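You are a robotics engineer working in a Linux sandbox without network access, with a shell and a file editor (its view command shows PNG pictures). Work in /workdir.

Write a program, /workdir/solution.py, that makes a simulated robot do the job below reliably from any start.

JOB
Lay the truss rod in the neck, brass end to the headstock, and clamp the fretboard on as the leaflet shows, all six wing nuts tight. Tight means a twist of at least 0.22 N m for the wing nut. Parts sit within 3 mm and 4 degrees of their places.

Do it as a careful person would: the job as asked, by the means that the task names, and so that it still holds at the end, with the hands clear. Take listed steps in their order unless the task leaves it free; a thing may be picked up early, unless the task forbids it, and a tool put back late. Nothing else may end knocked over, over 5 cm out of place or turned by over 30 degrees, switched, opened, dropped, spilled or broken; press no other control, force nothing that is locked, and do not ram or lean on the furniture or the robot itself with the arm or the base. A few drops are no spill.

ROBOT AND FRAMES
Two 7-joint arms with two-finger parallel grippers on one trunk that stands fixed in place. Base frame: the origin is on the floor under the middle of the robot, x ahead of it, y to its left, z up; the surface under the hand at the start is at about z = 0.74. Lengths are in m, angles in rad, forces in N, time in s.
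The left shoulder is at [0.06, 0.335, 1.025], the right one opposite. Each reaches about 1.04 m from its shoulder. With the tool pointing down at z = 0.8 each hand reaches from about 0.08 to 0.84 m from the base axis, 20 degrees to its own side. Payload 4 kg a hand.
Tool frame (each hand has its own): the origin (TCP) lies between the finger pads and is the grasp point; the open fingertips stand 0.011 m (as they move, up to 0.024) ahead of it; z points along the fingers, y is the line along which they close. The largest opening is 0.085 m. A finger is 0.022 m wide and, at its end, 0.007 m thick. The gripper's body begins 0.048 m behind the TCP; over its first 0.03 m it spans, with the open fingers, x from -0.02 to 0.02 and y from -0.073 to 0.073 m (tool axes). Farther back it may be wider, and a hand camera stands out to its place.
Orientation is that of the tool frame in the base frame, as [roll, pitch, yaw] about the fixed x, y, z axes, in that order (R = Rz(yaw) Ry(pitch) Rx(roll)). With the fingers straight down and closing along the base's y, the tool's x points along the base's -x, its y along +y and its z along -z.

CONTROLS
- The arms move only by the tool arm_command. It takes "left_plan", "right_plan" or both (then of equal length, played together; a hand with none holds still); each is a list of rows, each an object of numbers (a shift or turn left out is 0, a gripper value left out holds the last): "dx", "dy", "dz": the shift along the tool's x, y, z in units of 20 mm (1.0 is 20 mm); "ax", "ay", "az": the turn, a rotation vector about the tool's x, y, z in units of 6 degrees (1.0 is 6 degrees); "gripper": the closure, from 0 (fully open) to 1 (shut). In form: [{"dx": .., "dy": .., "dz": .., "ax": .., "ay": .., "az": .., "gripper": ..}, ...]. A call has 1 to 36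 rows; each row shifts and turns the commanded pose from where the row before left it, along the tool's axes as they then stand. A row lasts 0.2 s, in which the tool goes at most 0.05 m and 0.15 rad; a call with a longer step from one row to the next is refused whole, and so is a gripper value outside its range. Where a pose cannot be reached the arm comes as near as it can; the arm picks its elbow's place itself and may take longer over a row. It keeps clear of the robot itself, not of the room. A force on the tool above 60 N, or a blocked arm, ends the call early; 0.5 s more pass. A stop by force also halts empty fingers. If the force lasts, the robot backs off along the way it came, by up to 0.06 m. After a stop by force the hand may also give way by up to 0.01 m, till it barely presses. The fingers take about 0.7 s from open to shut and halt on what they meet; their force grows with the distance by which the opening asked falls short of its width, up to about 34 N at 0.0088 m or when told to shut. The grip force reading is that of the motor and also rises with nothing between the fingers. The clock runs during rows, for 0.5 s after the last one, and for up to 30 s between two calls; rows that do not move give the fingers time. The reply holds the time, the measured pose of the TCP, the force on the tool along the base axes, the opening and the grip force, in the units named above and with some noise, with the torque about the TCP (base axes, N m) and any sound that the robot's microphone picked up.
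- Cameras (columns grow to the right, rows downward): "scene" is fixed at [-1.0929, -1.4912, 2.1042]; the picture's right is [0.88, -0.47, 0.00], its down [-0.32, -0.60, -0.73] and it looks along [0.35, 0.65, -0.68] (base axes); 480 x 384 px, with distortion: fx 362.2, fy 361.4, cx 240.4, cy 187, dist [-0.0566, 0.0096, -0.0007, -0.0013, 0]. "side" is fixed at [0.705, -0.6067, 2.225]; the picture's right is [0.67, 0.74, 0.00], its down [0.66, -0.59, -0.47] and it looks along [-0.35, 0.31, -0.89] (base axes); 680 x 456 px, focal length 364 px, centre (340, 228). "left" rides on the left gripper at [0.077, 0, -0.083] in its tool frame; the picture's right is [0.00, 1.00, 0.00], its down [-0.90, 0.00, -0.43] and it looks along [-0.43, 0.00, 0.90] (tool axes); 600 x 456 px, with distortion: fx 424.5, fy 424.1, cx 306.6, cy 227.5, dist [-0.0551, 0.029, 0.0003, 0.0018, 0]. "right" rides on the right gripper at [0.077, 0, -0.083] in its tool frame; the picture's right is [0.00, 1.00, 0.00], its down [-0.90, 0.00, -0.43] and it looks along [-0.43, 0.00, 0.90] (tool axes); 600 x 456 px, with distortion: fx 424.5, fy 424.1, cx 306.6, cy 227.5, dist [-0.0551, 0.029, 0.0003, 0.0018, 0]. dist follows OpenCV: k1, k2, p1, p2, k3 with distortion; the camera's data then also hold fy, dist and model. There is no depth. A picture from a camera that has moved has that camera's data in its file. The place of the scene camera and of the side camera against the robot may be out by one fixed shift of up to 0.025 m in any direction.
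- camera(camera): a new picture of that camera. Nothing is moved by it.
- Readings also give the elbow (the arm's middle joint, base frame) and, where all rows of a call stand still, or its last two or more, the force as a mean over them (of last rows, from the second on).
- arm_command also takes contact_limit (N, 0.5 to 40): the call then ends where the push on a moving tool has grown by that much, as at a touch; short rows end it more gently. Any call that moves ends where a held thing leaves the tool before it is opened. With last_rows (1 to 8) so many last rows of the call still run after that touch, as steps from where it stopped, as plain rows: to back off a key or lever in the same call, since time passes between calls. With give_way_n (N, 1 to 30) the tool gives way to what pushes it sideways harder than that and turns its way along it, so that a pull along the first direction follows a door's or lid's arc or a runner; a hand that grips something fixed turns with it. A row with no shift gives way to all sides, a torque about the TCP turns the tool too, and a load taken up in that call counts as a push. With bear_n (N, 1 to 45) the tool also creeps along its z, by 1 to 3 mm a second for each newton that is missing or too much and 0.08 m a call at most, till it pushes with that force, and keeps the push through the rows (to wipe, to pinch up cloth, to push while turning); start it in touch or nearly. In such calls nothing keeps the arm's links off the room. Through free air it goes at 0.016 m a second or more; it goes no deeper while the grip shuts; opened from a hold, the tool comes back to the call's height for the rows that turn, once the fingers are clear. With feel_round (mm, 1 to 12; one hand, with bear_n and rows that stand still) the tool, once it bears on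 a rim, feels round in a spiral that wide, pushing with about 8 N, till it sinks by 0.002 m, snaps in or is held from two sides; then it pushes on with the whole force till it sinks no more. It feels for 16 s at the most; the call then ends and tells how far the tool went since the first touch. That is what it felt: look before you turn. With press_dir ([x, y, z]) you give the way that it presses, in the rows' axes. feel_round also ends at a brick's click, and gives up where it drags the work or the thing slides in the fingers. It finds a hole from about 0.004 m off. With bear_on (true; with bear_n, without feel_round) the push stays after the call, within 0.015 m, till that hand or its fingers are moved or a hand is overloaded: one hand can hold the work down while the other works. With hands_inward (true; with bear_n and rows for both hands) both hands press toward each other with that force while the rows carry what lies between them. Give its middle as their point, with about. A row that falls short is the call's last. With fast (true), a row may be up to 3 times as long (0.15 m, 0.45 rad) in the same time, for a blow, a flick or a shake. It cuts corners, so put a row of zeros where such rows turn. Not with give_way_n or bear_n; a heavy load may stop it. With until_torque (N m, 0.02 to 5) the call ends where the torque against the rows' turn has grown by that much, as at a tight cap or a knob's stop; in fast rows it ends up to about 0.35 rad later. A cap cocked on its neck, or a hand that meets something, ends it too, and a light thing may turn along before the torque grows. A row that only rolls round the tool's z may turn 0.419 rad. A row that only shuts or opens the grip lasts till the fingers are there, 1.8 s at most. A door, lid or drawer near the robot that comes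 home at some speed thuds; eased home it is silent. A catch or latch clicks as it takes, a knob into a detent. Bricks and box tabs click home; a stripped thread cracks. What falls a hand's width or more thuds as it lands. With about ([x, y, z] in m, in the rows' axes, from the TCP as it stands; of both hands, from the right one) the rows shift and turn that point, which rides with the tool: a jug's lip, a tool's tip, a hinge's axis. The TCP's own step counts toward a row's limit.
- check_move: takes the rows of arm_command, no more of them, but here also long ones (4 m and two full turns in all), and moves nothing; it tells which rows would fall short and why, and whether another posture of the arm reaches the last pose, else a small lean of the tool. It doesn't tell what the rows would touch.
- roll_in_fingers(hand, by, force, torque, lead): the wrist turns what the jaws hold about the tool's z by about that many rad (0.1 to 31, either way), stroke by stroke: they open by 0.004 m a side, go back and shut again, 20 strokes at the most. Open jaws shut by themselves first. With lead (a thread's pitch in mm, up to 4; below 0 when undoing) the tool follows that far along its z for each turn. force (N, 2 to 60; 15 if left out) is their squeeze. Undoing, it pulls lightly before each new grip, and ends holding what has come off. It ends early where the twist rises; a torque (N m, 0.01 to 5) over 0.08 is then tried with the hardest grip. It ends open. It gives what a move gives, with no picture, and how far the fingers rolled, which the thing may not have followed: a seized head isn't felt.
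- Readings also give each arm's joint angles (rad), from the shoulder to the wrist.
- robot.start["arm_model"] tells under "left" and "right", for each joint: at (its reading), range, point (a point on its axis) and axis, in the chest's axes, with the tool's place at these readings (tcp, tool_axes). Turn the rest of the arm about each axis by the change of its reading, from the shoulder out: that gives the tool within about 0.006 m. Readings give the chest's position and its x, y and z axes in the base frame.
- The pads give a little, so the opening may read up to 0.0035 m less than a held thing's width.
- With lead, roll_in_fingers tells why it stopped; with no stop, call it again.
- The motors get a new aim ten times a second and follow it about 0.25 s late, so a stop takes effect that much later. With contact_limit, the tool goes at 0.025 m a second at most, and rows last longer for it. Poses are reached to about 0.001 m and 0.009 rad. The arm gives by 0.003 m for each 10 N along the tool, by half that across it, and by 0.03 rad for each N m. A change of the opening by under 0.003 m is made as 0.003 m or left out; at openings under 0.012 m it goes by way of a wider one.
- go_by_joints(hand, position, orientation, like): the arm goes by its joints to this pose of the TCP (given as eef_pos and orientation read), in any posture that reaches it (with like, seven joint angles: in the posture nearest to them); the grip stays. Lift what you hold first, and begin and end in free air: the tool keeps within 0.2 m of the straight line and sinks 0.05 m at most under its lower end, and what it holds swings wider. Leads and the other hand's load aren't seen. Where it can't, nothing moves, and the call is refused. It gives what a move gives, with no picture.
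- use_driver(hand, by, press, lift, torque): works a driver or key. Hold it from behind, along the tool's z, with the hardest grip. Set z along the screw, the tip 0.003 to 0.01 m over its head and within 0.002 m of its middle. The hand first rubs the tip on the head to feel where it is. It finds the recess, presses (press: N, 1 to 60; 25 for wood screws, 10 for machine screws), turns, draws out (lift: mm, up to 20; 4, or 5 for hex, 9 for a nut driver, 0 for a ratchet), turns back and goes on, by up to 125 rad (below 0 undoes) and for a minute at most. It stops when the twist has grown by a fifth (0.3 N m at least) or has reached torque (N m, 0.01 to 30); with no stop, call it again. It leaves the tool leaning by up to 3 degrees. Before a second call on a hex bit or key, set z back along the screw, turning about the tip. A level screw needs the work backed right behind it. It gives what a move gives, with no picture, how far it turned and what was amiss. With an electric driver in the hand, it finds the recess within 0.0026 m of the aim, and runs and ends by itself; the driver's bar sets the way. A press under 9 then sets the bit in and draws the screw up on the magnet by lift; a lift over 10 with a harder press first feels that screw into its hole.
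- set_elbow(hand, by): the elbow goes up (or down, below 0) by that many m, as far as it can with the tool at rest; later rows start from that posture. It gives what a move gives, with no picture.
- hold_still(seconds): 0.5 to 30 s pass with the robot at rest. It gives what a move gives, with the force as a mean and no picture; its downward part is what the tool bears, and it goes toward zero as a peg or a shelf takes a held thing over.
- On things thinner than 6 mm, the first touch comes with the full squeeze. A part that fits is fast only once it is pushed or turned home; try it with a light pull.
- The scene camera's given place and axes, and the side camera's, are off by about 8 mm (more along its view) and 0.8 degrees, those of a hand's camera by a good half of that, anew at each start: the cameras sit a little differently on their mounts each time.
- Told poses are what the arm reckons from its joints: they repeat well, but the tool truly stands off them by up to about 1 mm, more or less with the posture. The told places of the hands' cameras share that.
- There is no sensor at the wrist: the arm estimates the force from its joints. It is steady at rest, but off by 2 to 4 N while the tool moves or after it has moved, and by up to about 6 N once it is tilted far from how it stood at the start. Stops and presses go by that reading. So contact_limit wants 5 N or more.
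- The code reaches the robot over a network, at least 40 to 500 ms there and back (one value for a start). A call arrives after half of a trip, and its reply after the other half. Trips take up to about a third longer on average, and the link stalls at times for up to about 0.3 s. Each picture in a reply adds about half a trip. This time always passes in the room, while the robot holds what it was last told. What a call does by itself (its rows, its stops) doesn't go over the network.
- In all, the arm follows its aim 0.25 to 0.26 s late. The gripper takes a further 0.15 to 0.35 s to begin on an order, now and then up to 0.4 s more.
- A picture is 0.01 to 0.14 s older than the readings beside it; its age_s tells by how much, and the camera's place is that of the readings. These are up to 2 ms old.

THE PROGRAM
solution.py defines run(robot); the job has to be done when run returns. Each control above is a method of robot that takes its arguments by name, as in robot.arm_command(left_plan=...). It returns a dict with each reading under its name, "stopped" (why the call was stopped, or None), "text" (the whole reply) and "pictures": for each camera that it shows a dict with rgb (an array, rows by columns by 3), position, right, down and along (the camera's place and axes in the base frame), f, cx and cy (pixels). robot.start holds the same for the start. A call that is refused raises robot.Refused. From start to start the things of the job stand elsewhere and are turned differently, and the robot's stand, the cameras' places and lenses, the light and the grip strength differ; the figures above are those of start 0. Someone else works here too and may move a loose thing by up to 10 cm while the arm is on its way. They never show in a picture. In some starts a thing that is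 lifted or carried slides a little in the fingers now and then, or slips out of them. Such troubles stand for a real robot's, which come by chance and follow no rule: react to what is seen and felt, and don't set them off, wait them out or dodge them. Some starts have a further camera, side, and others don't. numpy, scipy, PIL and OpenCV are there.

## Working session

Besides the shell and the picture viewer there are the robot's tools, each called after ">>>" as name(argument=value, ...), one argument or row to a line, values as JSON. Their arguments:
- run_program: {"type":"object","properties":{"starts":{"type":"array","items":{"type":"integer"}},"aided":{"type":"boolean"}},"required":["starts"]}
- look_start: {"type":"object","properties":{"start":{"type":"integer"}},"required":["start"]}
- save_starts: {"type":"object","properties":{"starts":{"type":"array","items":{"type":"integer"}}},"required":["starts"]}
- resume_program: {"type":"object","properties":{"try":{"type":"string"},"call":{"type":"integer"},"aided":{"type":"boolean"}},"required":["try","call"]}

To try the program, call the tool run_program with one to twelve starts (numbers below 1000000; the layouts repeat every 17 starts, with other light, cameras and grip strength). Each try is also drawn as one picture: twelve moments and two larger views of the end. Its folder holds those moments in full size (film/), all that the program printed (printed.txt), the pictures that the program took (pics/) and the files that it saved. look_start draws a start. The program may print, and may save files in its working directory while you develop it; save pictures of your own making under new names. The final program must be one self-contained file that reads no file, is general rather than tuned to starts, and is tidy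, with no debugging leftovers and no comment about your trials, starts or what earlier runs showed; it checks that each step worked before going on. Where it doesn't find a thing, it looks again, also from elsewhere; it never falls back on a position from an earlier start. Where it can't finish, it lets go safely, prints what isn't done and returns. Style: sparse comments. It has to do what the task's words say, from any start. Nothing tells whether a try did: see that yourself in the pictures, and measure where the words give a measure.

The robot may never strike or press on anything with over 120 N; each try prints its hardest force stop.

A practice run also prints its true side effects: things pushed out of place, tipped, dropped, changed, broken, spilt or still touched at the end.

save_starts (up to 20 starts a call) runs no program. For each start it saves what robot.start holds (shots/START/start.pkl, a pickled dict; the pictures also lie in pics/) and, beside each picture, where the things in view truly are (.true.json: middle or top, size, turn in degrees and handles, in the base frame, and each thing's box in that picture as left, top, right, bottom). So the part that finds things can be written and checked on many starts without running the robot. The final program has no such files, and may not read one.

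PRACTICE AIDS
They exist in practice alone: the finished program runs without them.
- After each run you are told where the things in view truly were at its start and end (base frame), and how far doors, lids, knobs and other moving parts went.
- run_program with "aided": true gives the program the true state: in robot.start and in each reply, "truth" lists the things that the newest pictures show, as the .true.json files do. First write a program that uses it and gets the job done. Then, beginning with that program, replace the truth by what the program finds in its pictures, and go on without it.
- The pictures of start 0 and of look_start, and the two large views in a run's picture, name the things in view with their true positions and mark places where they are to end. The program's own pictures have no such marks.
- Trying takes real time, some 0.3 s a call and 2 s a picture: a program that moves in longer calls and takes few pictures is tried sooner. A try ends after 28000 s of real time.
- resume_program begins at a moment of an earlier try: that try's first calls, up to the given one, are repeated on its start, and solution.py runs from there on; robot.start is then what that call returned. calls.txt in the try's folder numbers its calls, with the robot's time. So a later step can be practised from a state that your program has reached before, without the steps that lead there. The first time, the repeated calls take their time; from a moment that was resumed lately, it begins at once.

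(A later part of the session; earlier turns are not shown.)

```bash
cd /workdir && sed -n 1,560p solution.py
```

```text
"""Lay a truss rod in a guitar neck and clamp the fretboard on. Lengths are in mm, angles in rad."""
import contextlib
import functools
import itertools
from collections import namedtuple
from typing import NamedTuple

import cv2
import numpy as np
from scipy import ndimage
from scipy.spatial.transform import Rotation

X, Y, Z = np.eye(3)
DEG = np.pi / 180
DOWN = np.diag([-1.0, 1.0, -1.0])


class Trouble(Exception):
    """A step did not work."""


SETBACKS = Trouble, ValueError, IndexError, cv2.error  # the others come of pictures with nothing in them to fit


# ---------------------------------------------------------------- geometry

def rot(vector):
    return Rotation.from_rotvec(np.asarray(vector, float)).as_matrix()


def rotvec(matrix):
    return Rotation.from_matrix(matrix[:3, :3]).as_rotvec()


def frame(position=(0, 0, 0), axes=np.eye(3)):
    pose = np.eye(4)
    pose[:3, :3], pose[:3, 3] = axes, position
    return pose


def flat(x, y, z, yaw):
    return frame((x, y, z), rot(Z * yaw))


def inv(pose):
    return frame(-pose[:3, :3].T @ pose[:3, 3], pose[:3, :3].T)


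def carry(pose, points):
    return np.asarray(points, float) @ pose[:3, :3].T + pose[:3, 3]


def shifted(pose, shift):
    return frame(shift) @ pose


def nudged(pose, change):
    """The pose shifted and turned about its own origin, along the axes that it is given in."""
    return frame(pose[:3, 3] + change[:3], rot(change[3:]) @ pose[:3, :3])


def difference(pose, other):
    """The change by which other has to be nudged to become pose."""
    return np.r_[pose[:3, 3] - other[:3, 3], rotvec(pose[:3, :3] @ other[:3, :3].T)]


def heading(pose):
    return np.arctan2(pose[1, 0], pose[0, 0])


def wrap(angle, period=2 * np.pi):
    return (angle + period / 2) % period - period / 2


def norm(vectors):
    return np.linalg.norm(vectors, axis=-1)


def unit(vectors):
    vectors = np.asarray(vectors, float)
    return vectors / np.maximum(norm(vectors), 1e-9)[..., None]


def angle_between(a, b):
    return np.arccos(np.clip(unit(a) @ unit(b), -1, 1))


def swing(a, b):
    """The least rotation that takes direction a to direction b."""
    return rot(unit(np.cross(a, b)) * angle_between(a, b))


class Box:
    def __init__(self, low, high, pose=np.eye(4)):
        low, high = np.minimum(low, high), np.maximum(low, high)
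        self.half = (high - low) / 2
        self.pose = pose @ frame((low + high) / 2)

    def placed(self, pose):
        return Box(-self.half, self.half, pose @ self.pose)

    def distance(self, points):
        gap = np.abs(carry(inv(self.pose), points)) - self.half
        return norm(np.maximum(gap, 0)) + np.minimum(gap.max(-1), 0)

    def grown(self, margin):
        return Box(-self.half - margin, self.half + margin, self.pose)

    def corners(self):
        return carry(self.pose, self.half * list(itertools.product((-1, 1), repeat=3)))

    def surface(self, step):
        ticks = [np.linspace(-h, h, int(2 * h / step) + 2) for h in self.half]
        grid = np.stack(np.meshgrid(*ticks), -1).reshape(-1, 3)
        return carry(self.pose, grid[(np.abs(grid) >= self.half - 1e-6).any(1)])

    def hides(self, eye, points, margin=0.0):
        to_box = inv(self.pose)
        start = carry(to_box, eye)
        way = carry(to_box, points) - start
        way[np.abs(way) < 1e-9] = 1e-9
        a, b = (-self.half - margin - start) / way, (self.half + margin - start) / way
        enter, leave = np.minimum(a, b).max(1), np.maximum(a, b).min(1)
        return (enter < leave) & (enter < 1) & (leave > 0)


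class Obstacles:
    def __init__(self, boxes):
        self.boxes = boxes
        self.poses = np.reshape([inv(box.pose)[:3] for box in boxes], (-1, 3, 4))
        self.halves = np.reshape([box.half for box in boxes], (-1, 3))

    def distances(self, points, chosen=slice(None)):
        local = self.poses[chosen, :, :3] @ points.T + self.poses[chosen, :, 3:]
        gap = np.abs(local) - self.halves[chosen, :, None]
        return np.linalg.norm(np.maximum(gap, 0), axis=1) + np.minimum(gap.max(1), 0)

    def gaps(self, clouds, pose, far=25.0):
        """Each box's least distance to point clouds that ride on pose, up to far."""
        gaps = np.full(len(self.boxes), float(far))
        for cloud in clouds:
            points = carry(pose, cloud)
            middle = points.mean(0, keepdims=True)
            near = self.distances(middle)[:, 0] < norm(points - middle).max() + gaps
            gaps[near] = np.minimum(gaps[near], self.distances(points, near).min(1))
        return gaps

    def gap(self, clouds, pose, far=25.0):
        return self.gaps(clouds, pose, far).min(initial=far)


def fingertip(opening):
    """How far the fingertips stand ahead of the TCP."""
    return 24 - 0.93 * (57.15 - np.sqrt(57.15 ** 2 - (opening / 2 - 5) ** 2))


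def link(a, b, half):
    """A box round a link of the gripper, between two joints given by their y and z."""
    a, b = np.r_[0, a], np.r_[0, b]
    return Box((-half, -6.5, -5), (half, 6.5, norm(b - a) + 5), frame(a, swing(Z, b - a)))


def finger_boxes(opening):
    """The two pads, then in pairs what lies behind them."""
    tip, side, crank = fingertip(opening), opening / 2, 0.68 - opening / 106
    boxes = [Box((-11, side, tip - 38), (11, side + 7, tip)),
             Box((-8, side + 6, tip - 42), (8, side + 14, tip - 12)),
             Box((-14, side, tip - 56), (14, side + 22, tip - 40)),
             link((13.2, -77.5), (side + 7.5, tip - 44.5), 20),
             link((30.6 + 31.7 * np.cos(crank), 31.7 * np.sin(crank) - 83.5), (side + 25.5, tip - 51), 14)]
    return [box.placed(flat(0, 0, 0, yaw)) for box in boxes for yaw in (0, np.pi)]


HAND_BODY = [Box((-22, -48, -80), (22, 48, -48)), Box((30, -28, -125), (108, 28, -68)),
             Box((-42, -48, -220), (42, 48, -76)), Box((-50, -50, -360), (50, 50, -220))]


@functools.lru_cache(None)
def hand_clouds(opening):
    """Points on the hand, the fingertips first."""
    boxes = finger_boxes(opening)
    return [np.concatenate([box.surface(4) for box in boxes[:4]]),
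            np.concatenate([box.grown(1).surface(9) for box in boxes[4:]]),
            *(box.grown(2).surface(12) for box in HAND_BODY)]


# ---------------------------------------------------------------- pictures and edge fitting

MOUNT = frame((77, 0, -83), Rotation.from_euler("zy", (90, -25.5), degrees=True).as_matrix())

# Colour changes across an edge, in a picture that is balanced so that the bench is (1, 1, 1).
DARKER = np.array([-1, -1, -1]) / 3
LESS_RED = np.array([-1.0, 1, 0])
LESS_BLUE = np.array([1.0, 0, -1])
LESS_YELLOW = np.array([0, -1.0, 1])
ANY = np.zeros(3)


class View:
    """A hand camera's picture. Its place follows the arm's calibration."""

    def __init__(self, arm, picture):
        self.arm, self.opening, self.rgb = arm, arm.opening, picture["rgb"]
        axes = np.array([picture["right"], picture["down"], picture["along"]], float).T
        self.told = frame(arm.told[:3, 3], rot(rotvec(axes)) @ MOUNT[:3, :3].T)
        self.focal = np.array([picture["f"], picture.get("fy", picture["f"])])
        self.centre = np.array([picture["cx"], picture["cy"]])
        self.lens = np.array(picture.get("dist", np.zeros(5)), float)
        self.size = np.array(self.rgb.shape[1::-1])

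    @property
    def tool(self):
        return self.arm.base @ self.told

    @property
    def camera(self):
        return self.tool @ self.arm.mount

    def image(self):
        """The picture against the bench's colour. A clipped channel is taken to be as bright as the next one."""
        image = self.rgb.astype(np.float32) / self.arm.bench_colour
        for k in (1, 0):
            clipped = (self.rgb[..., k] >= 250) & (self.rgb[..., 2] < 245)
            image[clipped, k] = image[clipped, k:k + 2].max(1)
        return image

    def pixels(self, local):
        k1, k2, p1, p2, k3 = self.lens
        x, y = np.clip(local[..., :2] / np.maximum(local[..., 2:], 1), -2, 2).T
        r2 = x * x + y * y
        gain = 1 + r2 * (k1 + r2 * (k2 + r2 * k3))
        bent = np.array([x * gain + 2 * p1 * x * y + p2 * (r2 + 2 * x * x),
                         y * gain + 2 * p2 * x * y + p1 * (r2 + 2 * y * y)]).T
        return bent * self.focal + self.centre

    def project(self, points):
        return self.pixels(carry(inv(self.camera), points))

    def on_level(self, uv, z):
        """Where the ray through a pixel meets a level plane."""
        ray = np.r_[(uv - self.centre) / self.focal, 1]
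        for _ in range(4):
            ray[:2] += (uv - self.pixels(ray * 100)) / self.focal
        ray = self.camera[:3, :3] @ ray
        return self.camera[:3, 3] + ray * (z - self.camera[2, 3]) / ray[2]

    def sees(self, points, blockers=(), border=4, fingers=True):
        uv = self.project(points)
        free = ((uv > border) & (uv < self.size - 1 - border)).all(-1)
        if fingers:
            blockers = [*blockers, *(box.placed(self.tool) for box in finger_boxes(self.opening))]
        for box in blockers:
            free[free] = ~box.hides(self.camera[:3, 3], points[free], 1.2)
        return free

    def free_mask(self, blockers=()):
        """1 where the picture shows something other than the blockers and the hand's own fingers."""
        mask = np.zeros(self.rgb.shape[:2], np.float32)
        mask[2:-2, 2:-2] = 1
        for box in [*blockers, *(box.placed(self.tool) for box in finger_boxes(self.opening))]:
            local = carry(inv(self.camera), box.grown(2).surface(max(box.half) / 2))
            if (local[:, 2] > 15).any():
                cv2.fillConvexPoly(mask, cv2.convexHull(np.int32(self.pixels(local[local[:, 2] > 15]))), 0)
        return mask


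def sample(image, uv):
    uv = uv.astype(np.float32)
    return cv2.remap(image, uv[..., 0], uv[..., 1], cv2.INTER_LINEAR, borderMode=cv2.BORDER_REPLICATE)


# Points on edges: the face's normal, the normal of the face beyond the edge, the colour change
# from the one to the other, and whether the edge counts only where it is an outline.
Edges = namedtuple("Edges", "point along face beyond colour outline")


def edges_at(points, along, face, beyond, colour, outline):
    columns = [np.broadcast_to(np.asarray(c, float), points.shape) for c in (along, face, beyond, colour)]
    return Edges(points, *columns, np.full(len(points), outline))


def line(a, b, face, beyond, colour, step=6.0, outline=False):
    a, b = np.array(a, float), np.array(b, float)
    count = max(2, int(norm(b - a) / step))
    points = a + (b - a) * ((np.arange(count) + 0.5) / count)[:, None]
    return edges_at(points, unit(b - a), face, beyond, colour, outline)


def ring(centre, radius, colour, hole=False, count=16, face=Z, outline=False):
    angles = np.arange(count) * 2 * np.pi / count
    out = np.c_[np.cos(angles), np.sin(angles), 0 * angles]
    return edges_at(np.add(centre, out * radius), np.cross(Z, out), face, -out if hole else out, colour, outline)


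def polygon(corners, z, colour, step=6.0, face=Z, outline=False):
    """The rim of a level face whose corners run anticlockwise."""
    ends = [np.array([x, y, z], float) for x, y in corners]
    return join(*(line(a + unit(b - a) * 2, b - unit(b - a) * 2, face, unit(np.cross(b - a, Z)), colour, step, outline)
                  for a, b in zip(ends, ends[1:] + ends[:1])))


def rectangle(x0, x1, half):
    return [(x0, -half), (x1, -half), (x1, half), (x0, half)]


def flanks(eye, foot, length, radius, colour, step=2.0):
    """The two outlines of an upright cylinder as seen from eye."""
    way = (eye - foot) * (1, 1, 0)
    cosine = min(radius / max(norm(way), 1e-6), 0.99)
    outs = [unit(way) * cosine + s * np.cross(Z, unit(way)) * np.sqrt(1 - cosine ** 2) for s in (-1, 1)]
    return join(*(line(foot + out * radius, foot + out * radius + Z * length, unit(way), out, colour, step)
                  for out in outs))


def join(*parts):
    return Edges(*(np.concatenate(column) for column in zip(*parts)))


def pick(edges, keep):
    return Edges(*(column[keep] for column in edges))


class Trace:
    """How strongly a picture shows a shape's edges near where a pose puts them. A pose of None is the hand's."""

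    def __init__(self, view, shape, pose, reach, blockers=()):
        self.view = view
        placed = view.tool if pose is None else pose
        eye = carry(inv(placed), view.camera[:3, 3])
        edges = shape(eye) if callable(shape) else shape
        sight = unit(eye - edges.point)
        front, behind = (sight * edges.face).sum(1), (sight * edges.beyond).sum(1)
        keep = np.where(edges.outline, front * behind < 0, front > 0.1)
        keep &= view.sees(carry(placed, edges.point), blockers, fingers=pose is not None)
        edges, front, behind = pick(edges, keep), front[keep], behind[keep]
        self.edges, self.points = edges, edges.point
        if not len(self.points):
            return
        self.uv = view.project(carry(placed, edges.point))
        along = unit(view.project(carry(placed, edges.point + edges.along * 0.1)) - self.uv)
        outward = np.where((front > 0)[:, None], edges.beyond, edges.face)
        out = view.project(carry(placed, edges.point + outward * 0.1)) - self.uv
        self.across = along[:, ::-1] * (1, -1)
        self.across *= np.sign((self.across * out).sum(1))[:, None]
        self.offsets = np.arange(-2 * int(reach + 3), 2 * int(reach + 3) + 1) / 2
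        image = view.image
        spots = self.uv[:, None] + self.across[:, None] * self.offsets[:, None]
        profile = sum(sample(image, spots + along[:, None] * k) for k in (-1, 0, 1)) / 3
        slope = 2 * ndimage.gaussian_filter1d(profile, 1.6, axis=1, order=1)
        signed = (slope * edges.colour[:, None]).sum(2)
        strength = np.where(edges.colour.any(1)[:, None], signed, norm(slope) / 1.7)
        self.strength = np.maximum(strength, 0)
        self.level = ndimage.gaussian_filter1d(profile.mean(2), 4, axis=1) + 0.25
        self.settle(reach)

    def settle(self, reach):
        """Take the clearest edge near each point."""
        s = self.strength
        peak = np.zeros(s.shape, bool)
        peak[:, 2:-2] = (s[:, 2:-2] >= s[:, 1:-3]) & (s[:, 2:-2] > s[:, 3:-1])
        worth = s * peak * np.exp(-0.7 * (self.offsets / reach) ** 2) * (np.abs(self.offsets) <= reach)
        rows, best = np.arange(len(s)), np.clip(worth.argmax(1), 1, s.shape[1] - 2)
        a, b, c = s[rows, best - 1], s[rows, best], s[rows, best + 1]
        self.found = self.offsets[best] + np.clip(0.25 * (c - a) / np.maximum(2 * b - a - c, 1e-9), -0.25, 0.25)
        self.weight = np.clip((b / self.level[rows, best] - 0.008) / 0.03, 0, 1) * (worth.max(1) > 0)

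    def travel(self, pose):
        """How far across their edges the points move in the picture if the shape has this pose."""
        uv = self.view.project(carry(self.view.tool if pose is None else pose, self.points))
        return ((uv - self.uv) * self.across).sum(1)

    def misses(self, pose):
        return self.travel(pose) - self.found

    def agreement(self, pose, within=1.2):
        return (np.abs(self.misses(pose)) < within) * np.minimum(2 * self.weight, 1)


def traces(views, shape, pose, reach, blockers=()):
    made = (Trace(view, shape, pose, reach, blockers) for view in views)
    return [trace for trace in made if len(trace.points)]


def solve(misses, weights, spread, scale, start=None, rounds=4):
    """Robust least squares for parameters that are expected within spread of zero."""
    spread = np.asarray(spread, float)
    x = np.zeros(len(spread)) if start is None else start / np.maximum(spread, 1e-12)
    for _ in range(rounds):
        r = misses(x * spread)
        slopes = np.array([(misses((x + 1e-3 * e) * spread) - r) / 1e-3 if s else 0 * r
                           for e, s in zip(np.eye(len(x)), spread)]).T
        step = np.zeros(len(x))
        for _ in range(4):
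            w = 0.5 * weights / (1 + ((r + slopes @ step) / scale) ** 2)
            step = np.linalg.solve(slopes.T @ (w[:, None] * slopes) + np.eye(len(x)), -slopes.T @ (w * r) - x)
        x += step
    return x * spread


def moved(pose, change, about):
    """The pose shifted along and turned round the axes of about."""
    return about @ frame(change[:3], rot(change[3:])) @ inv(about) @ pose


def search(views, shape, pose, span, blockers=(), about=None):
    """The best pose on a grid of shifts and turns; span gives their extent along and round the axes of about."""
    about = pose if about is None else about
    found = traces(views, shape, pose, 4, blockers)
    if not found:
        return pose
    pixel = min(norm(view.camera[:3, 3] - pose[:3, 3]) for view in views) / views[0].focal[0]
    points = carry(inv(about) @ pose, np.concatenate([trace.points for trace in found]))
    levers = np.r_[1, 1, 1, [norm(np.cross(axis, points)).max() + 1 for axis in (X, Y, Z)]]
    moves, extent = np.diag(1 / levers)[np.nonzero(span)], (span * levers)[np.nonzero(span)]
    step = max(1.5 * pixel, extent.max() / 10)
    grid = np.array(list(itertools.product(*(np.arange(-(e // step), e // step + 1) * step for e in extent))))
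    score = np.zeros(len(grid))
    for trace in traces(views, shape, pose, min(norm(extent) / pixel + 2, 70), blockers):
        slopes = np.array([trace.travel(moved(pose, move, about)) for move in moves])
        seen = np.minimum(trace.strength / trace.level / 0.06, 1)
        seen = ndimage.gaussian_filter1d(ndimage.maximum_filter1d(seen, 1 + 2 * int(step / pixel), axis=1), 1.5, axis=1)
        index = np.clip(np.round(2 * (grid @ slopes - trace.offsets[0])), 0, seen.shape[1] - 1).astype(int)
        score += seen[np.arange(len(seen)), index].sum(1)
    return moved(pose, grid[np.argmax(score * (1 - 0.02 * norm(grid) / extent.max()))] @ moves, about)


def refine(views, shape, pose, spread, blockers=(), reaches=(5, 3, 2), about=None):
    """Fit a pose to the edges; spread is along and round the axes of about. Returns it with the edges' agreement."""
    about = pose if about is None else about
    change, found = np.zeros(6), []
    for reach in reaches:
        found = traces(views, shape, moved(pose, change, about), reach, blockers)
        if not found:
            return pose, 0.0
        change = solve(lambda c: np.concatenate([t.misses(moved(pose, c, about)) for t in found]),
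                       np.concatenate([t.weight for t in found]), spread, reach / 4, change, 2)
    pose = moved(pose, change, about)
    return pose, agreement(found, pose)


def best(fits, margin=0.0):
    """The fit that agrees best. A later one has to be better by the margin."""
    return functools.reduce(lambda kept, fit: fit if fit[1] > kept[1] + margin else kept, fits)


def agreement(found, pose):
    """The share of the edges in view that agree, of those that run along the part or of the others if that is less."""
    agree = np.concatenate([t.agreement(pose) for t in found])
    along = np.concatenate([np.abs(t.edges.along[:, 0]) > 0.8 for t in found])
    kinds = [(agree[kind].sum() + 2) / (kind.sum() + 2) for kind in (along, ~along)]
    return min(agree.sum() / max(len(agree), 20), *kinds)


# ---------------------------------------------------------------- the parts
# A part's frame lies in the middle of its top face, with x along it (toward the headstock) and z up.

NECK_TOP = 47.5
PIN_HOLES = np.array([(-195.0, 12, 0), (195, -12, 0)])
CHANNEL = (-203.6, 222.8, 3.6)
PIN_TOP, BAR_TOP, STUD_TOP = 19.5, 42.0, 53.5
PITCH, LEAD_IN = 1.25, 3.6
STUDS = np.array([(x, y, STUD_TOP) for x in (-150, 0, 150) for y in (47, -47)], float)
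TAPER = [(-235, -28.3), (235, -21), (235, 21), (-235, 28.3)]

NECK = join(polygon(rectangle(*CHANNEL)[::-1], 0, DARKER, 5),
            *(line((x, -2.2, 0), (x, 2.2, 0), Z, X * s, DARKER, 1) for x, s in ((CHANNEL[0], 1), (CHANNEL[1], -1))),
            *(ring(hole, 2.8, DARKER, hole=True, count=24) for hole in PIN_HOLES),
            pick(*(lambda e: (e, e.point[:, 0] < 234))(polygon(TAPER, 0, LESS_RED, 8, outline=True))))

FINGERS = join(*(part for s in (-1, 1) for part in (
    line((11, s * 43.9, -24), (11, s * 43.9, 4), X, -s * Y, DARKER, 2),
    line((11, s * 49, -24), (11, s * 49, -3), X, s * Y, DARKER, 2),
    line((11, s * 44.8, -26.4), (11, s * 48.2, -26.4), X, -Z, DARKER, 0.7),
    line((10, s * 43.5, 8.7), (10, s * 48, 8.7), X, Z, -DARKER, 0.7),
    line((-5, s * 42.5, 10.8), (5, s * 42.5, 10.8), -s * Y, Z, -DARKER, 1.5),
    line((-11, s * 42.5, -18), (-11, s * 42.5, 4), -s * Y, -X, -DARKER, 2))))

JIG_BOXES = [Box((-254.5, -66, -NECK_TOP), (426, 66, -22)), Box((-235, -28, -22), (0, 28, 0)),
             Box((0, -24.6, -22), (235, 24.6, 0)), Box((235, -39, -22), (417, 39, 0))]
STUD_BOXES = [Box(stud - (4, 4, 76), stud + (4, 4, 0)) for stud in STUDS]
LEAFLET_BOXES = [Box((-214, -6, 0), (214, 3, 305), frame(axes=rot(X * 30 * DEG))),
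                 Box((-212, -195, 0), (212, 0, 2)), Box((-214, -195, 0), (214, -135, 265))]
REST_BOXES = [Box((-152, -35, -23), (152, 35, -14)), *(Box((x - 7, -33, -14), (x + 7, 33, -6)) for x in (-130, 130))]


def block(corners, height, colour, step):
    """The outline of a prism."""
    return join(polygon(corners, 0, colour, step, outline=True), polygon(corners, -height, colour, step, -Z, True))


def rod_edges(eye):
    across = unit((eye + Z * 4.5) * (0, 1, 1))
    parts = []
    for out in (np.cross(X, across), np.cross(across, X)):
        rim = np.sign(out) * (0, 1, 2.5) + out * 2 - Z * 4.5
        parts.append(line(rim - X * 196, rim + X * 186, across, out, LESS_BLUE, 5))
    ends = ((-212.3, ANY, False), (-199.8, LESS_BLUE, False), (190.3, LESS_BLUE, False), (212.3, LESS_YELLOW, True))
    return join(*parts, *(line((x, -1.6, 0), (x, 1.6, 0), Z, X * np.sign(x), colour, 0.5, outline)
                          for x, colour, outline in ends))


def pin_edges(eye):
    ends = ((0, Z), (-30, -Z))
    return join(flanks(eye, -Z * 28.5, 27, 2.5, LESS_YELLOW, 1.0),
                *(ring(Z * z - face * depth, radius, LESS_YELLOW, face=face, outline=True)
                  for z, face in ends for depth, radius in ((0, 1.8), (1, 2.5))))


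DOTS = [(x, 0) for x in (149.7, 89.6, 36.1, -11.6, -125.5, -155.6, -182.2)] + [(-73.5, 10), (-73.5, -10)]
FRETBOARD_EDGES = join(block(TAPER, 6, ANY, 12), *(ring((x, y, 0), 3.1, DARKER) for x, y in DOTS),
                       *(ring(hole, 2.9, ANY, hole=True) for hole in PIN_HOLES))
CAUL_EDGES = join(polygon(rectangle(-220, 220, 25), 0, DARKER),
                  *(ring(hole, 3.2, DARKER, hole=True, count=24) for hole in PIN_HOLES))
BAR_EDGES = join(block(rectangle(-62, 62, 12.4), 11.5, LESS_RED, 3),
                 *(ring((x, 0, 0), 4.85, DARKER, hole=True, count=24) for x in (-47, 47)))
BOARD_EDGES = join(block(rectangle(-85, 85, 70), 9, LESS_RED, 6),
                   polygon([(-45, -60), (45, -60), (45, -36), (-45, -36)], 12, DARKER, 3))
BOARD_PINS = np.array([(-28.0, -48, 32), (28, -48, 32)])

# The wing nut's frame lies in the middle of its underside, with x along the wings.
WING = np.array([(8.5, 2.4), (11.5, 3.4), (19.3, 12.3), (19.3, 17.8), (16.3, 20.7), (12.6, 20.3), (6.6, 10)])
WING_HALF, HUB, BORE, HUB_TOP = 1.6, 8.3, 4.15, 10.0
HUB_FACES = ((0, -Z), (HUB_TOP, Z))
NUT_EDGES = join(
    *(line((s * a[0], t * WING_HALF, a[1]), (s * b[0], t * WING_HALF, b[1]), t * Y,
           unit((s * (b - a)[1], 0, (a - b)[0])), ANY, 1.5)
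      for a, b in zip(WING, WING[1:]) for s in (-1, 1) for t in (-1, 1)),
    *(ring(Z * z, radius, ANY, radius == BORE, 32, face) for z, face in HUB_FACES for radius in (BORE, HUB)),
    *(edges_at(e.point, e.along, e.beyond, e.face, ANY, True)
      for e in (ring(Z * z, HUB, ANY, False, 32, face) for z, face in HUB_FACES)))


def nut_surface(step=1.6):
    """Evenly spread points on a wing nut, and their normals."""
    spots = []
    for a, b in itertools.product(np.arange(-19.6, 21, step), repeat=2):
        if BORE < np.hypot(a, b) < HUB:
            spots += [(a, b, z, *face) for z, face in HUB_FACES]
        if cv2.pointPolygonTest(np.float32(WING), (abs(a), b), False) > 0 and (abs(a) > HUB or b > HUB_TOP):
            spots += [(a, s * WING_HALF, b, *(s * Y)) for s in (-1, 1)]
    for angle, z in itertools.product(np.arange(0, 2 * np.pi, step / HUB), np.arange(step / 2, HUB_TOP, step)):
        out = rot(Z * angle) @ X
        spots.append((*(out * HUB + Z * z), *out))
    for (a, b), s, y in itertools.product(zip(WING, WING[1:]), (-1, 1), (-step / 2, step / 2)):
        out = unit(b - a)[::-1] * (1, -1)
        spots += [(s * x, y, z, s * out[0], 0, out[1]) for x, z in np.linspace(a, b, round(norm(b - a) / step) + 1)[1:]]
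    return np.hsplit(np.array(spots, np.float32), 2)


NUT_POINTS, NUT_NORMALS = nut_surface()


class Pinch(NamedTuple):
    """Where the jaws may take a part."""
    point: tuple
    axis: np.ndarray       # the line along which they close
    width: float
    depths: tuple          # how far below that line the fingertips may reach
    cost: float = 0
```

```bash
cd /workdir && sed -n 561,1100p solution.py
```

```text
    skews: tuple = (0,)    # degrees by which the hand may be turned against it; the jaws pull the part straight
    slope: float = 0.6     # how steep the line may be
    grazes: bool = False   # whether the fingertips have to graze the bench
    play: float = 5        # by how much less than the width the jaws may stand open on the part
    shifts: tuple = (0,)   # how far the fingers may be set off sideways


def both_ways(degrees):
    return np.unique([degrees, np.negative(degrees)]) * DEG


class Part:
    """A kind of thing: how it looks, the room it takes up and how it may be held."""

    def __init__(self, name, edges, boxes, pinches=(), leans=(0,), rolls=(0,), spare=12.0, cloud=None, proof=0.45):
        self.name, self.edges, self.boxes, self.pinches, self.spare = name, edges, boxes, pinches, spare
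        self.proof = proof  # the share of its edges that must agree with a picture
        self.leans, self.rolls = both_ways(leans), both_ways(rolls)
        self.cloud = np.concatenate([box.surface(5) for box in boxes]) if cloud is None else cloud
        self.long = np.ptp(self.cloud[:, 0]) > 300

    def apart(self, pose, other):
        return norm(carry(pose, self.cloud) - carry(other, self.cloud)).max()


ROD = Part("truss rod", rod_edges, [Box((-212.5, -3, -9), (212.5, 3, 0))],
           [*(Pinch((x, 0, -4), Y, 6, (3.2, 2.3), abs(x) / 40) for x in (0, -15, 15)),
            *(Pinch((x, 0, -2), Y, 6, (2.3,), 2 + abs(x) / 40) for x in (-80, -40, 0, 40, 80))],
           leans=(0, 10), rolls=(0, 4, 8, 12), proof=0.7)
BRASS_END = Box((189, -3, -9), (213, 3, 0))

FRETBOARD = Part("fretboard", FRETBOARD_EDGES,
                 [Box((-235, -27, -6), (0, 27, 0)), Box((0, -23.5, -6), (235, 23.5, 0))],
                 [Pinch((x, 0, -2), Y, 49.3 - 0.031 * x, (10, 7, 3), abs(x + 25) / 40) for x in (-25, 22)],
                 leans=(0, 10, 20), spare=10)

CAUL = Part("caul", CAUL_EDGES, [Box((-220, -25, -24), (220, 25, 0))],
            [Pinch((x, 0, -10), Y, 50, (12, 6)) for x in (-22, 22)], leans=(0, 10, 20, 30), spare=10)

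BAR = Part("clamp bar", BAR_EDGES, [Box((-62, -12.5, -12), (62, 12.5, 0))],
           [Pinch((x, 0, -3), Y, 25, (7.3, 6.3, 5), abs(x) / 40, (0, 15, 30, 45, 55)) for x in (0, -18, 18)],
           leans=range(0, 51, 10), rolls=(0, 5))
BLOCKS = CAUL, BAR  # these may come to rest on an edge

PIN = Part("pin", pin_edges, [Box((-2.5, -2.5, -30), (2.5, 2.5, 0))],
           [*(Pinch((0, 0, -5), rot(Z * a * DEG) @ Y, 5, (10,), shifts=(0, -8, 8)) for a in range(0, 180, 15)),
            Pinch((0, 0, -15), Z, 30, (2.5,), 0.5, (0, 10), grazes=True, shifts=(0, -4, 4, -8, 8, -10, 10)),
            *(Pinch((0, 0, z), Y, 5, (2.5,), grazes=True) for z in (-3.5, -26.5, -15))],
           leans=range(0, 49, 8), proof=0.55)
PIN_FLIP, PIN_LYING = frame(-Z * 30, rot(Y * np.pi)), frame(X * 15, rot(Y * np.pi / 2))
PIN_RANGE = 70  # how far from a place a fallen pin is looked for

BOARD = Part("nut board", BOARD_EDGES,
             [Box((-85, -70, -9), (85, 70, 0)), Box((-45, -60, 0), (45, -36, 12)),
              *(Box((x - 3, y - 3, 0), (x + 3, y + 3, 12)) for x in (-57.5, 0, 57.5) for y in (2, 46))])

BY_HUB = Pinch((0, 0, 7), Y, 17, (5.5, 4.5), 0, (0, 12))
BY_TIPS = [Pinch((0, 0, 13.5), X, 39, (7.2, 5, 3), slope=0.18),
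           *(Pinch((0, 0, 13), rot(Z * roll * DEG) @ X, 37.5, (7.1, 6.6), 0.3, slope=0.17, grazes=True)
             for roll in (-20, 20))]
BY_ENDS = Pinch((0, 0, 10), Z, 18, (7.2, 5, 3), 0, (0, 12), play=10.5)
NUT = Part("wing nut", NUT_EDGES,
           [Box((-7.5, -7.5, 0), (7.5, 7.5, 10)), Box((-19.5, -1.6, 9), (19.5, 1.6, 21)),
            Box((-14, -1.6, 3), (14, 1.6, 9))],
           [BY_HUB, *BY_TIPS, BY_ENDS], leans=(0, 10, 20, 30, 36, 45, 54), rolls=(0, 8), cloud=NUT_POINTS[::3])


class Thing:
    """A part on the bench. It is vague while only its rough place is known, and fitted once it is built in."""

    def __init__(self, part, pose, vague=False):
        self.part, self.pose, self.vague = part, pose, vague
        self.taken = self.fitted = False

    @property
    def boxes(self):
        if self.vague:
            return [Box((-21, -21, -11), (21, 21, 15), frame(self.middle))]
        return [box.placed(self.pose) for box in self.part.boxes]

    @property
    def middle(self):
        return carry(self.pose, self.part.cloud.mean(0))


# ---------------------------------------------------------------- finding things

class Tints:
    """Colours as logarithms against the bench's."""

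    def __init__(self, image):
        r, g, b = np.moveaxis(np.log(image + 0.015), -1, 0)
        self.red, self.yellow, self.light = r - g, g - b, g


class Map(Tints):
    """Views laid flat on a level plane."""

    def __init__(self, views, z, blockers=(), area=None, step=2.0):
        self.step = step
        grid = np.meshgrid(np.arange(200, 1020, step), np.arange(-800, 800, step), z, indexing="ij")
        self.points = np.stack(grid, -1)[:, :, 0]
        shape = self.points.shape[:2]
        image, best = np.ones((*shape, 3), np.float32), np.zeros(shape)
        for view in views:
            uv = view.project(self.points.reshape(-1, 3)).reshape(*shape, 2)
            eye = view.camera[:3, 3]
            worth = (sample(view.free_mask(blockers), uv) > 0.99) * (eye[2] - z) / norm(self.points - eye) ** 3
            blur = 0.4 * step * view.focal[0] / (eye[2] - z)
            image[worth > best] = sample(cv2.GaussianBlur(view.image, (0, 0), blur), uv)[worth > best]
            best = np.maximum(best, worth)
        super().__init__(image)
        self.seen = best > 0
        if area is not None:
            self.seen &= above(area, self.points)

    def match(self, likeness, outline, yaws, count=1, band=8.0):
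        """The best places for an outline that is like that inside and unlike it in a band around, with their scores."""
        like = (likeness(self) * self.seen).astype(np.float32)
        half = int((norm(np.array(outline)).max() + band) / self.step) + 2

        def corners(yaw, middle):
            return [np.int32((np.array(outline) @ rot(Z * yaw)[:2, :2].T / self.step + middle)[:, ::-1] * 16)]

        def best_at(yaw):
            inside = cv2.fillPoly(np.zeros((2 * half + 1,) * 2, np.uint8), corners(yaw, half), 1, shift=4)
            around = (cv2.distanceTransform(1 - inside, cv2.DIST_L2, 3) <= band / self.step) - inside
            kernel = np.float32(inside / inside.sum() - 0.5 * around / around.sum())
            score = cv2.filter2D(like, -1, kernel, borderType=cv2.BORDER_CONSTANT)
            return float(score.max()), yaw, np.unravel_index(score.argmax(), score.shape)

        found = []
        for _ in range(count):
            score, yaw, cell = max(map(best_at, yaws))
            found.append((flat(*self.points[cell], yaw), score))
            cv2.fillPoly(like, corners(yaw, cell), 0, shift=4)
        return found


def above(box, points):
    return box.distance(points * (1, 1, 0) + Z * box.pose[2, 3]) < 0


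def bench_colour(views, bench):
    """The commonest colour in front of the robot."""
    points = np.array([(x, y, bench) for x in range(300, 900, 10) for y in range(-400, 400, 10)], float)
    colours = np.log(1.0 + np.concatenate([sample(v.rgb, v.project(points[v.sees(points)])[None])[0] for v in views]))
    spots = np.c_[np.diff(colours) / 0.04, colours[:, 1] / 0.15]
    near = norm(spots[::20, None] - spots) < 1
    return np.exp(colours[near[near.sum(1).argmax()]].mean(0)).astype(np.float32)


def ramp(values, none, full):
    return np.clip((values - none) / (full - none), 0, 1)


def neck_like(m):
    return ramp(m.red, 0.1, 0.18) * ramp(m.red, 0.5, 0.4) * ramp(m.light, -0.85, -0.6) * ramp(m.yellow, -0.02, 0.04)


def bench_like(m):
    return ramp(np.abs(m.red), 0.1, 0.06) * ramp(np.abs(m.yellow), 0.14, 0.08) * ramp(m.light, -0.6, -0.45)


def paper_like(m):
    return ramp(m.yellow, -0.06, -0.14) * ramp(m.light, -0.5, -0.2)


def rod_like(m):
    return ramp(m.yellow, -0.15, -0.45) * ramp(m.red, -0.05, -0.25)


def fretboard_like(m):
    return ramp(m.light, -0.5, -0.75) * ramp(m.red, 0.05, 0.12) * ramp(m.red, 0.5, 0.4) * ramp(m.yellow, 0.08, 0.02)


def caul_like(m):
    around = cv2.GaussianBlur(np.clip(m.light, -0.3, 0.3), (0, 0), 40 / m.step)
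    return bench_like(m) * ramp(m.light - around, -0.1, 0.2)


def board_like(m):
    return ramp(m.red, 0.05, 0.11) * ramp(m.red, 0.3, 0.25) * ramp(m.light, -0.15, -0.3) * ramp(m.yellow, -0.08, -0.03)


def bar_like(m):
    return ramp(m.red, 0.4, 0.6)


def steel_like(m):
    return ramp(m.yellow, -0.07, -0.17) * ramp(m.red, -0.35, -0.25) * ramp(m.red, 0.1, 0.0)


def brass_like(m):
    return ramp(m.yellow, 0.35, 0.55) * ramp(m.red, 0.5, 0.4)


def find_bench(views, z):
    """The bench's top as a box."""
    m = Map(views, z, step=4.0)
    labels, _ = ndimage.label(ndimage.binary_opening((bench_like(m) > 0.5) & m.seen, iterations=2))
    points = m.points[labels == np.bincount(labels.ravel())[1:].argmax() + 1]
    return Box(points.min(0) - Z * 100, points.max(0))


def find_jig(views, z):
    m = Map(views, z + NECK_TOP)
    side = [(-235, 28), (235, 21), (273, 38), (387, 38), (417, 12)]
    body = side + [(x, -y) for x, y in side[::-1]]
    pose, score = m.match(neck_like, body, np.pi / 2 + np.arange(-12, 12.1, 1.5) * DEG)[0]
    return pose if score > 0.3 else None


def find_leaflet(views, bench):
    """The pose of the leaflet's lower edge."""
    m = Map(views, bench.corners()[-1, 2], area=bench)
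    pose, score = m.match(paper_like, rectangle(-210, 210, 10), np.pi / 2 + np.arange(-30, 31) * DEG)[0]
    return pose @ frame((0, 11, 0)) if score > 0.5 else None


def find_patches(views, likeness, z, areas, blockers, bench):
    """Where patches of some colour and of an area in that range lie on the bench, the best seen first."""
    found = []
    for view in views:
        free = view.free_mask(blockers)
        like = likeness(Tints(cv2.GaussianBlur(view.image, (0, 0), 0.8))) * free > 0.5
        _, _, stats, middles = cv2.connectedComponentsWithStats(np.uint8(ndimage.binary_closing(like)))
        for (left, top, wide, high, pixels), uv in zip(stats[1:], middles[1:]):
            point = view.on_level(uv, z)
            way = view.camera[:3, 3] - point
            scale = norm(way) / view.focal[0]
            sized = areas[0] < pixels * scale ** 2 < areas[1] and max(wide, high) * scale < 75
            if sized and above(bench.grown(-6), point):
                whole = free[max(top - 2, 0):top + high + 2, max(left - 2, 0):left + wide + 2].all()
                found.append((norm(way) / unit(way)[2] ** 2 * (1 if whole else 3), point))
    points = []
    for _, point in sorted(found, key=lambda item: item[0]):
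        if all(norm(point - other) > 20 for other in points):
            points.append(point)
    return points


def nut_maps(view, blockers):
    """+1 where a view shows bare steel and -1 where not, and twice the direction of its edges as cosine and sine."""
    image = cv2.GaussianBlur(view.image, (0, 0), 0.8)
    down, right = np.gradient(np.log(image + 0.15), axis=(0, 1))
    strength = (down ** 2 + right ** 2).mean(2) + 0.012 ** 2
    steel = (2 * steel_like(Tints(image)) - 1) * view.free_mask(blockers)
    return np.dstack([steel, (down ** 2 - right ** 2).mean(2) / strength, -2 * (down * right).mean(2) / strength])


def nut_scores(view, maps, places, axes):
    """How well nut poses explain a picture's steel and edges. Faces that mirror the bench do not look like steel."""
    sight = np.einsum("ni,nij->nj", unit(view.camera[:3, 3] - places), axes).astype(np.float32)
    middle, edges = places.mean(0), NUT_EDGES
    per_mm = (view.project(middle + np.eye(3)) - view.project(middle - np.eye(3))) / 2
    slopes = np.float32(axes.transpose(0, 2, 1) @ per_mm)
    origins, normals = np.float32(view.project(places)[:, None]), NUT_NORMALS[::3]
    facing = sight @ normals.T
    upward = 2 * facing * (axes[:, 2] @ normals.T) - (sight * axes[:, 2]).sum(1)[:, None]
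    steel = sample(maps[..., 0], origins + NUT_POINTS[::3] @ slopes) * np.maximum(facing, 0) * ramp(upward, -0.25, 0.15)
    front, behind = sight @ edges.face.T, sight @ edges.beyond.T
    u, v = np.moveaxis(np.float32(edges.along) @ slopes, -1, 0)
    cosine, sine = np.moveaxis(sample(maps[..., 1:], origins + np.float32(edges.point) @ slopes), -1, 0)
    along = (cosine * (u * u - v * v) + sine * 2 * u * v) / (u * u + v * v + 1)
    return steel.sum(1) + (along * np.where(edges.outline, front * behind < 0, front > 0.1)).sum(1)


# The ways in which a nut rests, as roll and tilt in degrees.
NUT_LIES = [[(0, 90), (-20, 90), (20, 90)], [(0, 0), (0, 180)], [(0, 120), (0, 120), (0, 145), (0, 70)]]


def search_nut(views, maps, point, floors, lies, chance):
    """Search a wing nut's poses about a point, beginning with those lies. Returns the best."""
    count = 6000
    angles = np.c_[chance.choice(lies, count) + chance.normal(size=(count, 2)) * 3, chance.uniform(0, 360, count)]
    turns = Rotation.from_euler("zxz", angles, degrees=True)
    middles = point + chance.normal(size=(count, 3)) * 3.5
    middles[:, 2] = chance.choice(floors, count) - (turns.as_matrix()[:, 2] @ (NUT.cloud - Z * 10).T).min(1)
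    for generation in range(14):
        width, axes = 0.75 ** generation, turns.as_matrix()
        places = middles - 10 * axes[:, :, 2]
        scores = sum(nut_scores(view, cv2.GaussianBlur(seen, (0, 0), 0.7 + 2.3 * width), places, axes)
                     for view, seen in zip(views, maps))
        lowest = places[:, 2] + (axes[:, 2] @ NUT.cloud.T).min(1)
        order = np.argsort(2 * np.maximum(np.abs(lowest[:, None] - floors).min(1) - 1, 0) - scores / len(views))
        pose = frame(places[order[0]], axes[order[0]])
        parents = np.repeat(order[:max(10, int(150 * width))], 10 if generation < 5 else 20)
        steps = chance.normal(size=(len(parents), 6)) * width * (np.diff(parents, prepend=-1) == 0)[:, None]
        turns, middles = Rotation.from_rotvec(0.2 * steps[:, 3:]) * turns[parents], middles[parents] + 2 * steps[:, :3]
    return pose


def afloat(pose, floors):
    """How far a nut is above or below the nearest of the heights on which it may rest."""
    return min(carry(pose, NUT_POINTS)[:, 2].min() - 0.2 - floors, key=abs)


def rested(pose, floors, within):
    """A nut's pose with the errors taken out that it can't have if it stands or lies on something level."""
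    axes, axis = pose[:3, :3], pose[:3, 2]
    for target in (Z, -Z, axis * (1, 1, 0)):
        if angle_between(axis, target) < within:
            axes = swing(axis, target) @ axes
    pose = frame(carry(pose, Z * 12) - 12 * axes[:, 2], axes)
    return shifted(pose, -Z * 0.7 * afloat(pose, floors)) if abs(afloat(pose, floors)) < 3 else pose


def find_wings(views, pose, blockers=()):
    """A standing nut turned to where its wings show best. The agreement is blind to wings that are seen edge on."""
    axes = np.array([pose[:3, :3] @ rot(Z * yaw * DEG) for yaw in range(0, 180, 2)])
    places = np.tile(pose[:3, 3], (len(axes), 1))
    scores = sum(nut_scores(view, nut_maps(view, blockers), places, axes) for view in views)
    return frame(pose[:3, 3], axes[scores.argmax()])


def fit_nut(views, point, floors, blockers=()):
    """The pose of a wing nut near a point, and the agreement of its edges."""
    fits, chance, maps = [], np.random.default_rng(0), [nut_maps(view, blockers) for view in views]
    for _ in range(2):
        for lies in NUT_LIES:
            found = search_nut(views, maps, point, floors, lies, chance)
            for start in (found, rested(found, floors, 25 * DEG)):
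                pose, share = refine(views, NUT_EDGES, start, (1, 1, 1, 0.1, 0.1, 0.1), reaches=(4, 3, 2))
                fits.append((pose, share - 0.05 * max(abs(afloat(pose, floors)) - 1.5, 0)))
        pose, share = best(fits)
        if share > 0.72:
            break
    score = np.mean([nut_scores(view, seen, pose[None, :3, 3], pose[None, :3, :3]) for view, seen in zip(views, maps)])
    pose = rested(pose, floors, 8 * DEG)
    return find_wings(views, pose, blockers) if abs(pose[2, 2]) > 0.99 else pose, share * ramp(score, 30, 50)


def fit_pin(views, expected, seats, floors, blockers, cover):
    """The pose of a pin that is where expected, in a seat, or stands or lies near by, and its edges' agreement."""
    maps = [cv2.dilate(brass_like(Tints(cv2.GaussianBlur(view.image, (0, 0), 1.2))) * view.free_mask(blockers), None)
            for view in views]
    offsets = np.mgrid[-PIN_RANGE:PIN_RANGE:2, -PIN_RANGE:PIN_RANGE:2].reshape(2, -1).T
    spots, axis = carry(expected, -Z * 15)[:2] + offsets, np.linspace(-Z * 2, -Z * 28, 7)

    def brass(points):
        return np.mean([sample(seen, view.project(points)).mean(1) for view, seen in zip(views, maps)], 0)

    def likeliest(lies, count):
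        found = []
        for floor, lie in itertools.product(floors, lies):
            places = np.c_[spots, np.full(len(spots), floor)]
            scores = brass(places[:, None] + carry(lie, axis)) - norm(offsets) / 400
            found.append((scores.max(), shifted(lie, places[scores.argmax()])))
        return [pose for _, pose in sorted(found, key=lambda item: -item[0])[:count]]

    def fit(start, span, propped=False):
        middle, lying = frame(carry(start, -Z * 15)), abs(start[2, 2]) < 0.99
        start = search(views, PIN.edges, start, (span, span, 0, 0, 0, 0.12 * lying), cover, middle)
        spread = (2, 2, 3, 0.15, 0.15, 0.15) if propped else (1, 1, 0, 0, 0, 0.1) if lying else (1, 1, 0.7, 0, 0, 0)
        pose, share = refine(views, PIN.edges, start, spread, cover, about=middle)
        return pose, share * ramp(brass(carry(pose, axis)[None])[0], 0.2, 0.4) - 0.1 * propped

    fits = [fit(start, 6) for start in (expected, *seats) if norm((start - expected)[:2, 3]) < 25]
    if best(fits)[1] < 0.6:
        lies = [flat(0, 0, 2.5, yaw * DEG) @ PIN_LYING for yaw in range(0, 180, 10)]
        lying = likeliest(lies, 5)
        fits += [fit(start, 3) for start in likeliest([frame(Z * 30)], 3) + lying]
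        slants = [frame(-Z * 15, rot(Y * angle)) @ frame(Z * 15) for angle in both_ways((20, 45))]
        fits += [fit(start @ slant, 3, True) for start in lying[:3] for slant in slants]
    return best(fits)


# For each flat part: how many there are, its colour, its outline, and the heights at which its top may lie.
FLAT_LOOKS = [(BOARD, 1, board_like, rectangle(-85, 85, 70), (9,)),
              (ROD, 1, rod_like, rectangle(-196, 196, 3.5), (9, 30, 52)),
              (FRETBOARD, 1, fretboard_like, TAPER, (23, 6, 40, 60)),
              (CAUL, 1, caul_like, rectangle(-220, 220, 25), (24, 50, 82)),
              (BAR, 3, bar_like, rectangle(-62, 62, 12.5), (12, 36, 60, 95))]
# For each small part: how many there are, its colour, its height, and the area that it covers in a picture.
SMALL_LOOKS = [(NUT, 6, steel_like, 11, (100, 900)), (PIN, 2, brass_like, 30, (15, 260))]


def either_way(pose):
    return pose, pose @ flat(0, 0, 0, np.pi)


def fit_flat(views, part, pose, along, across, turn, blockers=()):
    pose = search(views, part.edges, pose, (along, across, 0, 0, 0, turn), blockers)
    if part.long:
        pose = search(views, part.edges, pose, (25, 0, 0, 0, 0, 0), blockers)
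    return refine(views, part.edges, pose, (3, 3, 0.7, 0.002, 0.0007, 0.03), blockers)


def fit_askew(views, part, pose, blockers=()):
    """Fit a part that may have come to lie on something else."""
    fits, lever = [fit_flat(views, part, pose, 8, 8, 2 * DEG, blockers)], norm(part.cloud).max()
    for rise, (roll, tip) in itertools.product((-10, 0, 10), ((0, -12), (0, 0), (0, 12), (-0.35, 0), (0.35, 0))):
        start = pose @ frame(Z * rise, rot((roll, tip / lever, 0)))
        start = search(views, part.edges, start, (8, 8, 0, 0, 0, 6 / lever), blockers)
        if part.long:
            start = search(views, part.edges, start, (25, 0, 0, 0, 0, 0), blockers)
        spread = 3, 3, 5, 0.03 + abs(roll) / 3, 6 / lever, 3 / lever
        found, share = refine(views, part.edges, start, spread, blockers, (8, 5, 3, 2))
        fits.append((found, share - 0.08 - abs(roll) / 5))
    return best(fits)


def find_flat(views, maps, part, likeness, outline, yaw, count):
    """Poses of flat parts. They mostly lie along the jig, and level at the first map's height."""
    found, span = [], (10, 6, (1.5 if part.long else 4) * DEG)
    sweeps = ([np.arange(-10, 11)] if part.long else []) + [np.arange(-90, 90, 1.5 if part.long else 4)]
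    for (rank, level), turns in ((item, turns) for item in enumerate(maps) for turns in sweeps):
        for start, score in level.match(likeness, outline, yaw + turns * DEG, count + 1):
            if score < 0.25 or any(norm(start[:2, 3] - other[:2, 3]) < 18 for other in found):
                continue
            pose, share = best(fit_flat(views, part, way, *span) for way in either_way(start))
            if share < part.proof and rank:
                pose, share = best(fit_askew(views, part, way) for way in either_way(start))
            if share > max(part.proof, 0.5) and all(norm(pose[:2, 3] - other[:2, 3]) > 15 for other in found):
                found.append(pose)
            if len(found) == count:
                return found
    return found


# ---------------------------------------------------------------- the arms

UPPER_ARM, FOREARM, WRIST = 420.8, 314.3, 309.5
OPEN = 85.0
PLAIN_POSTURE = [0, 0.15, 0, 1.9, 0, 0.25, 0]


def hand_axes(camera_side, lean=0.0, toward=None):
    """Fingers down with the camera on the side of that heading, then leaning toward that or another heading."""
    toward = camera_side if toward is None else toward
    return rot(np.array([np.sin(toward), -np.cos(toward), 0]) * lean) @ rot(Z * (camera_side + np.pi)) @ DOWN


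def lean_of(pose):
    return angle_between(pose[:3, 2], -Z)


def straightened(pose):
    return frame(pose[:3, 3], swing(pose[:3, 2], -Z) @ pose[:3, :3])


class Arm:
    """One arm with its hand and camera. Told poses are the robot's own reckoning, all others are calibrated."""

    def __init__(self, cell, name):
        self.cell, self.name = cell, name
        self.side = 1 if name == "left" else -1
        self.shoulder = np.array([60.0, 335 * self.side, 1025])
        self.base, self.mount = np.eye(4), MOUNT
        self.bench_colour = np.float32([165, 146, 117])
        self.told_aim, self.moves = self.told, 0
        self.adrift = False  # feeling round may leave the robot's own aim some mm from the tool
        self.load, self.in_hand, self.origin = None, None, None
        self.asked = None

    def reading(self, what):
        return np.array(self.cell.readings[f"{self.name}_{what}"], float)

    @property
    def told(self):
        axes = Rotation.from_euler("xyz", self.reading("orientation")).as_matrix()
        return frame(self.reading("eef_pos") * 1000, axes)

    @property
    def tool(self):
        return self.base @ self.told

    @property
    def aim(self):
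        return self.base @ self.told_aim

    @property
    def opening(self):
        return float(self.reading("width")) * 1000

    @property
    def torque(self):
        return self.reading("ft_torque")[2]

    @property
    def boxes(self):
        return [box.placed(self.tool) for box in finger_boxes(self.opening) + HAND_BODY]

    @property
    def contorted(self):
        """Whether shoulder or wrist has swung round into a posture in which it soon meets its stop."""
        joints = self.reading("joint angles")
        return np.abs(joints[0:5:2]).max() > 2 or joints[5] < -0.6

    def clouds(self, opening):
        """Points on the hand and on what it holds."""
        return hand_clouds(round(opening)) + ([carry(self.in_hand, self.load.part.cloud)] if self.load else [])

    def bearing(self, point):
        return np.arctan2(*(point - self.shoulder)[1::-1])

    def level_heading(self, pose):
        return heading(straightened(pose))

    def twist(self, pose):
        """About where the last joint stands in this pose."""
        return wrap(-self.side * (self.level_heading(pose) - self.bearing(pose[:3, 3] - WRIST * pose[:3, 2])))

    def stretch(self, pose):
        return norm(pose[:3, 3] - WRIST * pose[:3, 2] - self.shoulder)

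    def reaches(self, pose, slack=0.0):
        """With a slack of 1 right up to the joints' ends."""
        wrist = pose[:3, 3] - WRIST * pose[:3, 2]
        span = norm(wrist - self.shoulder)
        if not 290 - 30 * slack < span < 724 + 9 * slack or wrist[0] < 190 - 50 * slack or wrist[2] < 850 - 20 * slack:
            return False
        if abs(self.twist(pose)) > 2.75 + 0.4 * slack:
            return False
        along = unit(wrist - self.shoulder)
        part = (UPPER_ARM ** 2 - FOREARM ** 2 + span ** 2) / (2 * span)
        elbow = self.shoulder + along * part + unit(Z - along * along[2]) * np.sqrt(max(UPPER_ARM ** 2 - part ** 2, 0))
        # Where the upper arm stands upright, the shoulder may swing round.
        forward = (elbow - self.shoulder) @ unit(along * (1, 1, 0))
        return forward > 70 - 50 * slack and angle_between(wrist - elbow, pose[:3, 2]) < 1.9 + 0.12 * slack

    def raised(self, pose, z):
        """The pose at that height or above, drawn in or out as far as the arm's reach demands."""
        pose = shifted(pose, Z * max(0, z - pose[2, 3]))
        inward = unit((self.shoulder - pose[:3, 3] + WRIST * pose[:3, 2]) * (1, 1, 0))
        options = [shifted(pose, inward * far) for far in sorted(range(-100, 200, 10), key=abs)]
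        return next((option for option in options if self.reaches(option, 0.6)), pose)

    def strain(self, pose):
        stretch = self.stretch(pose)
        return 0.06 * self.twist(pose) ** 2 + max(stretch - 680, 0) / 100 + max(400 - stretch, 0) / 200 + stretch / 2000

    def rows(self, poses):
        steps = [inv(before) @ pose for before, pose in zip([self.aim, *poses], poses)]
        names = "dx", "dy", "dz", "ax", "ay", "az"
        return [dict(zip(names, np.r_[step[:3, 3] / 20, rotvec(step) / (6 * DEG)].tolist())) for step in steps]

    def can_follow(self, poses):
        some = poses[::-int(np.ceil(len(poses) / 36))][::-1]
```

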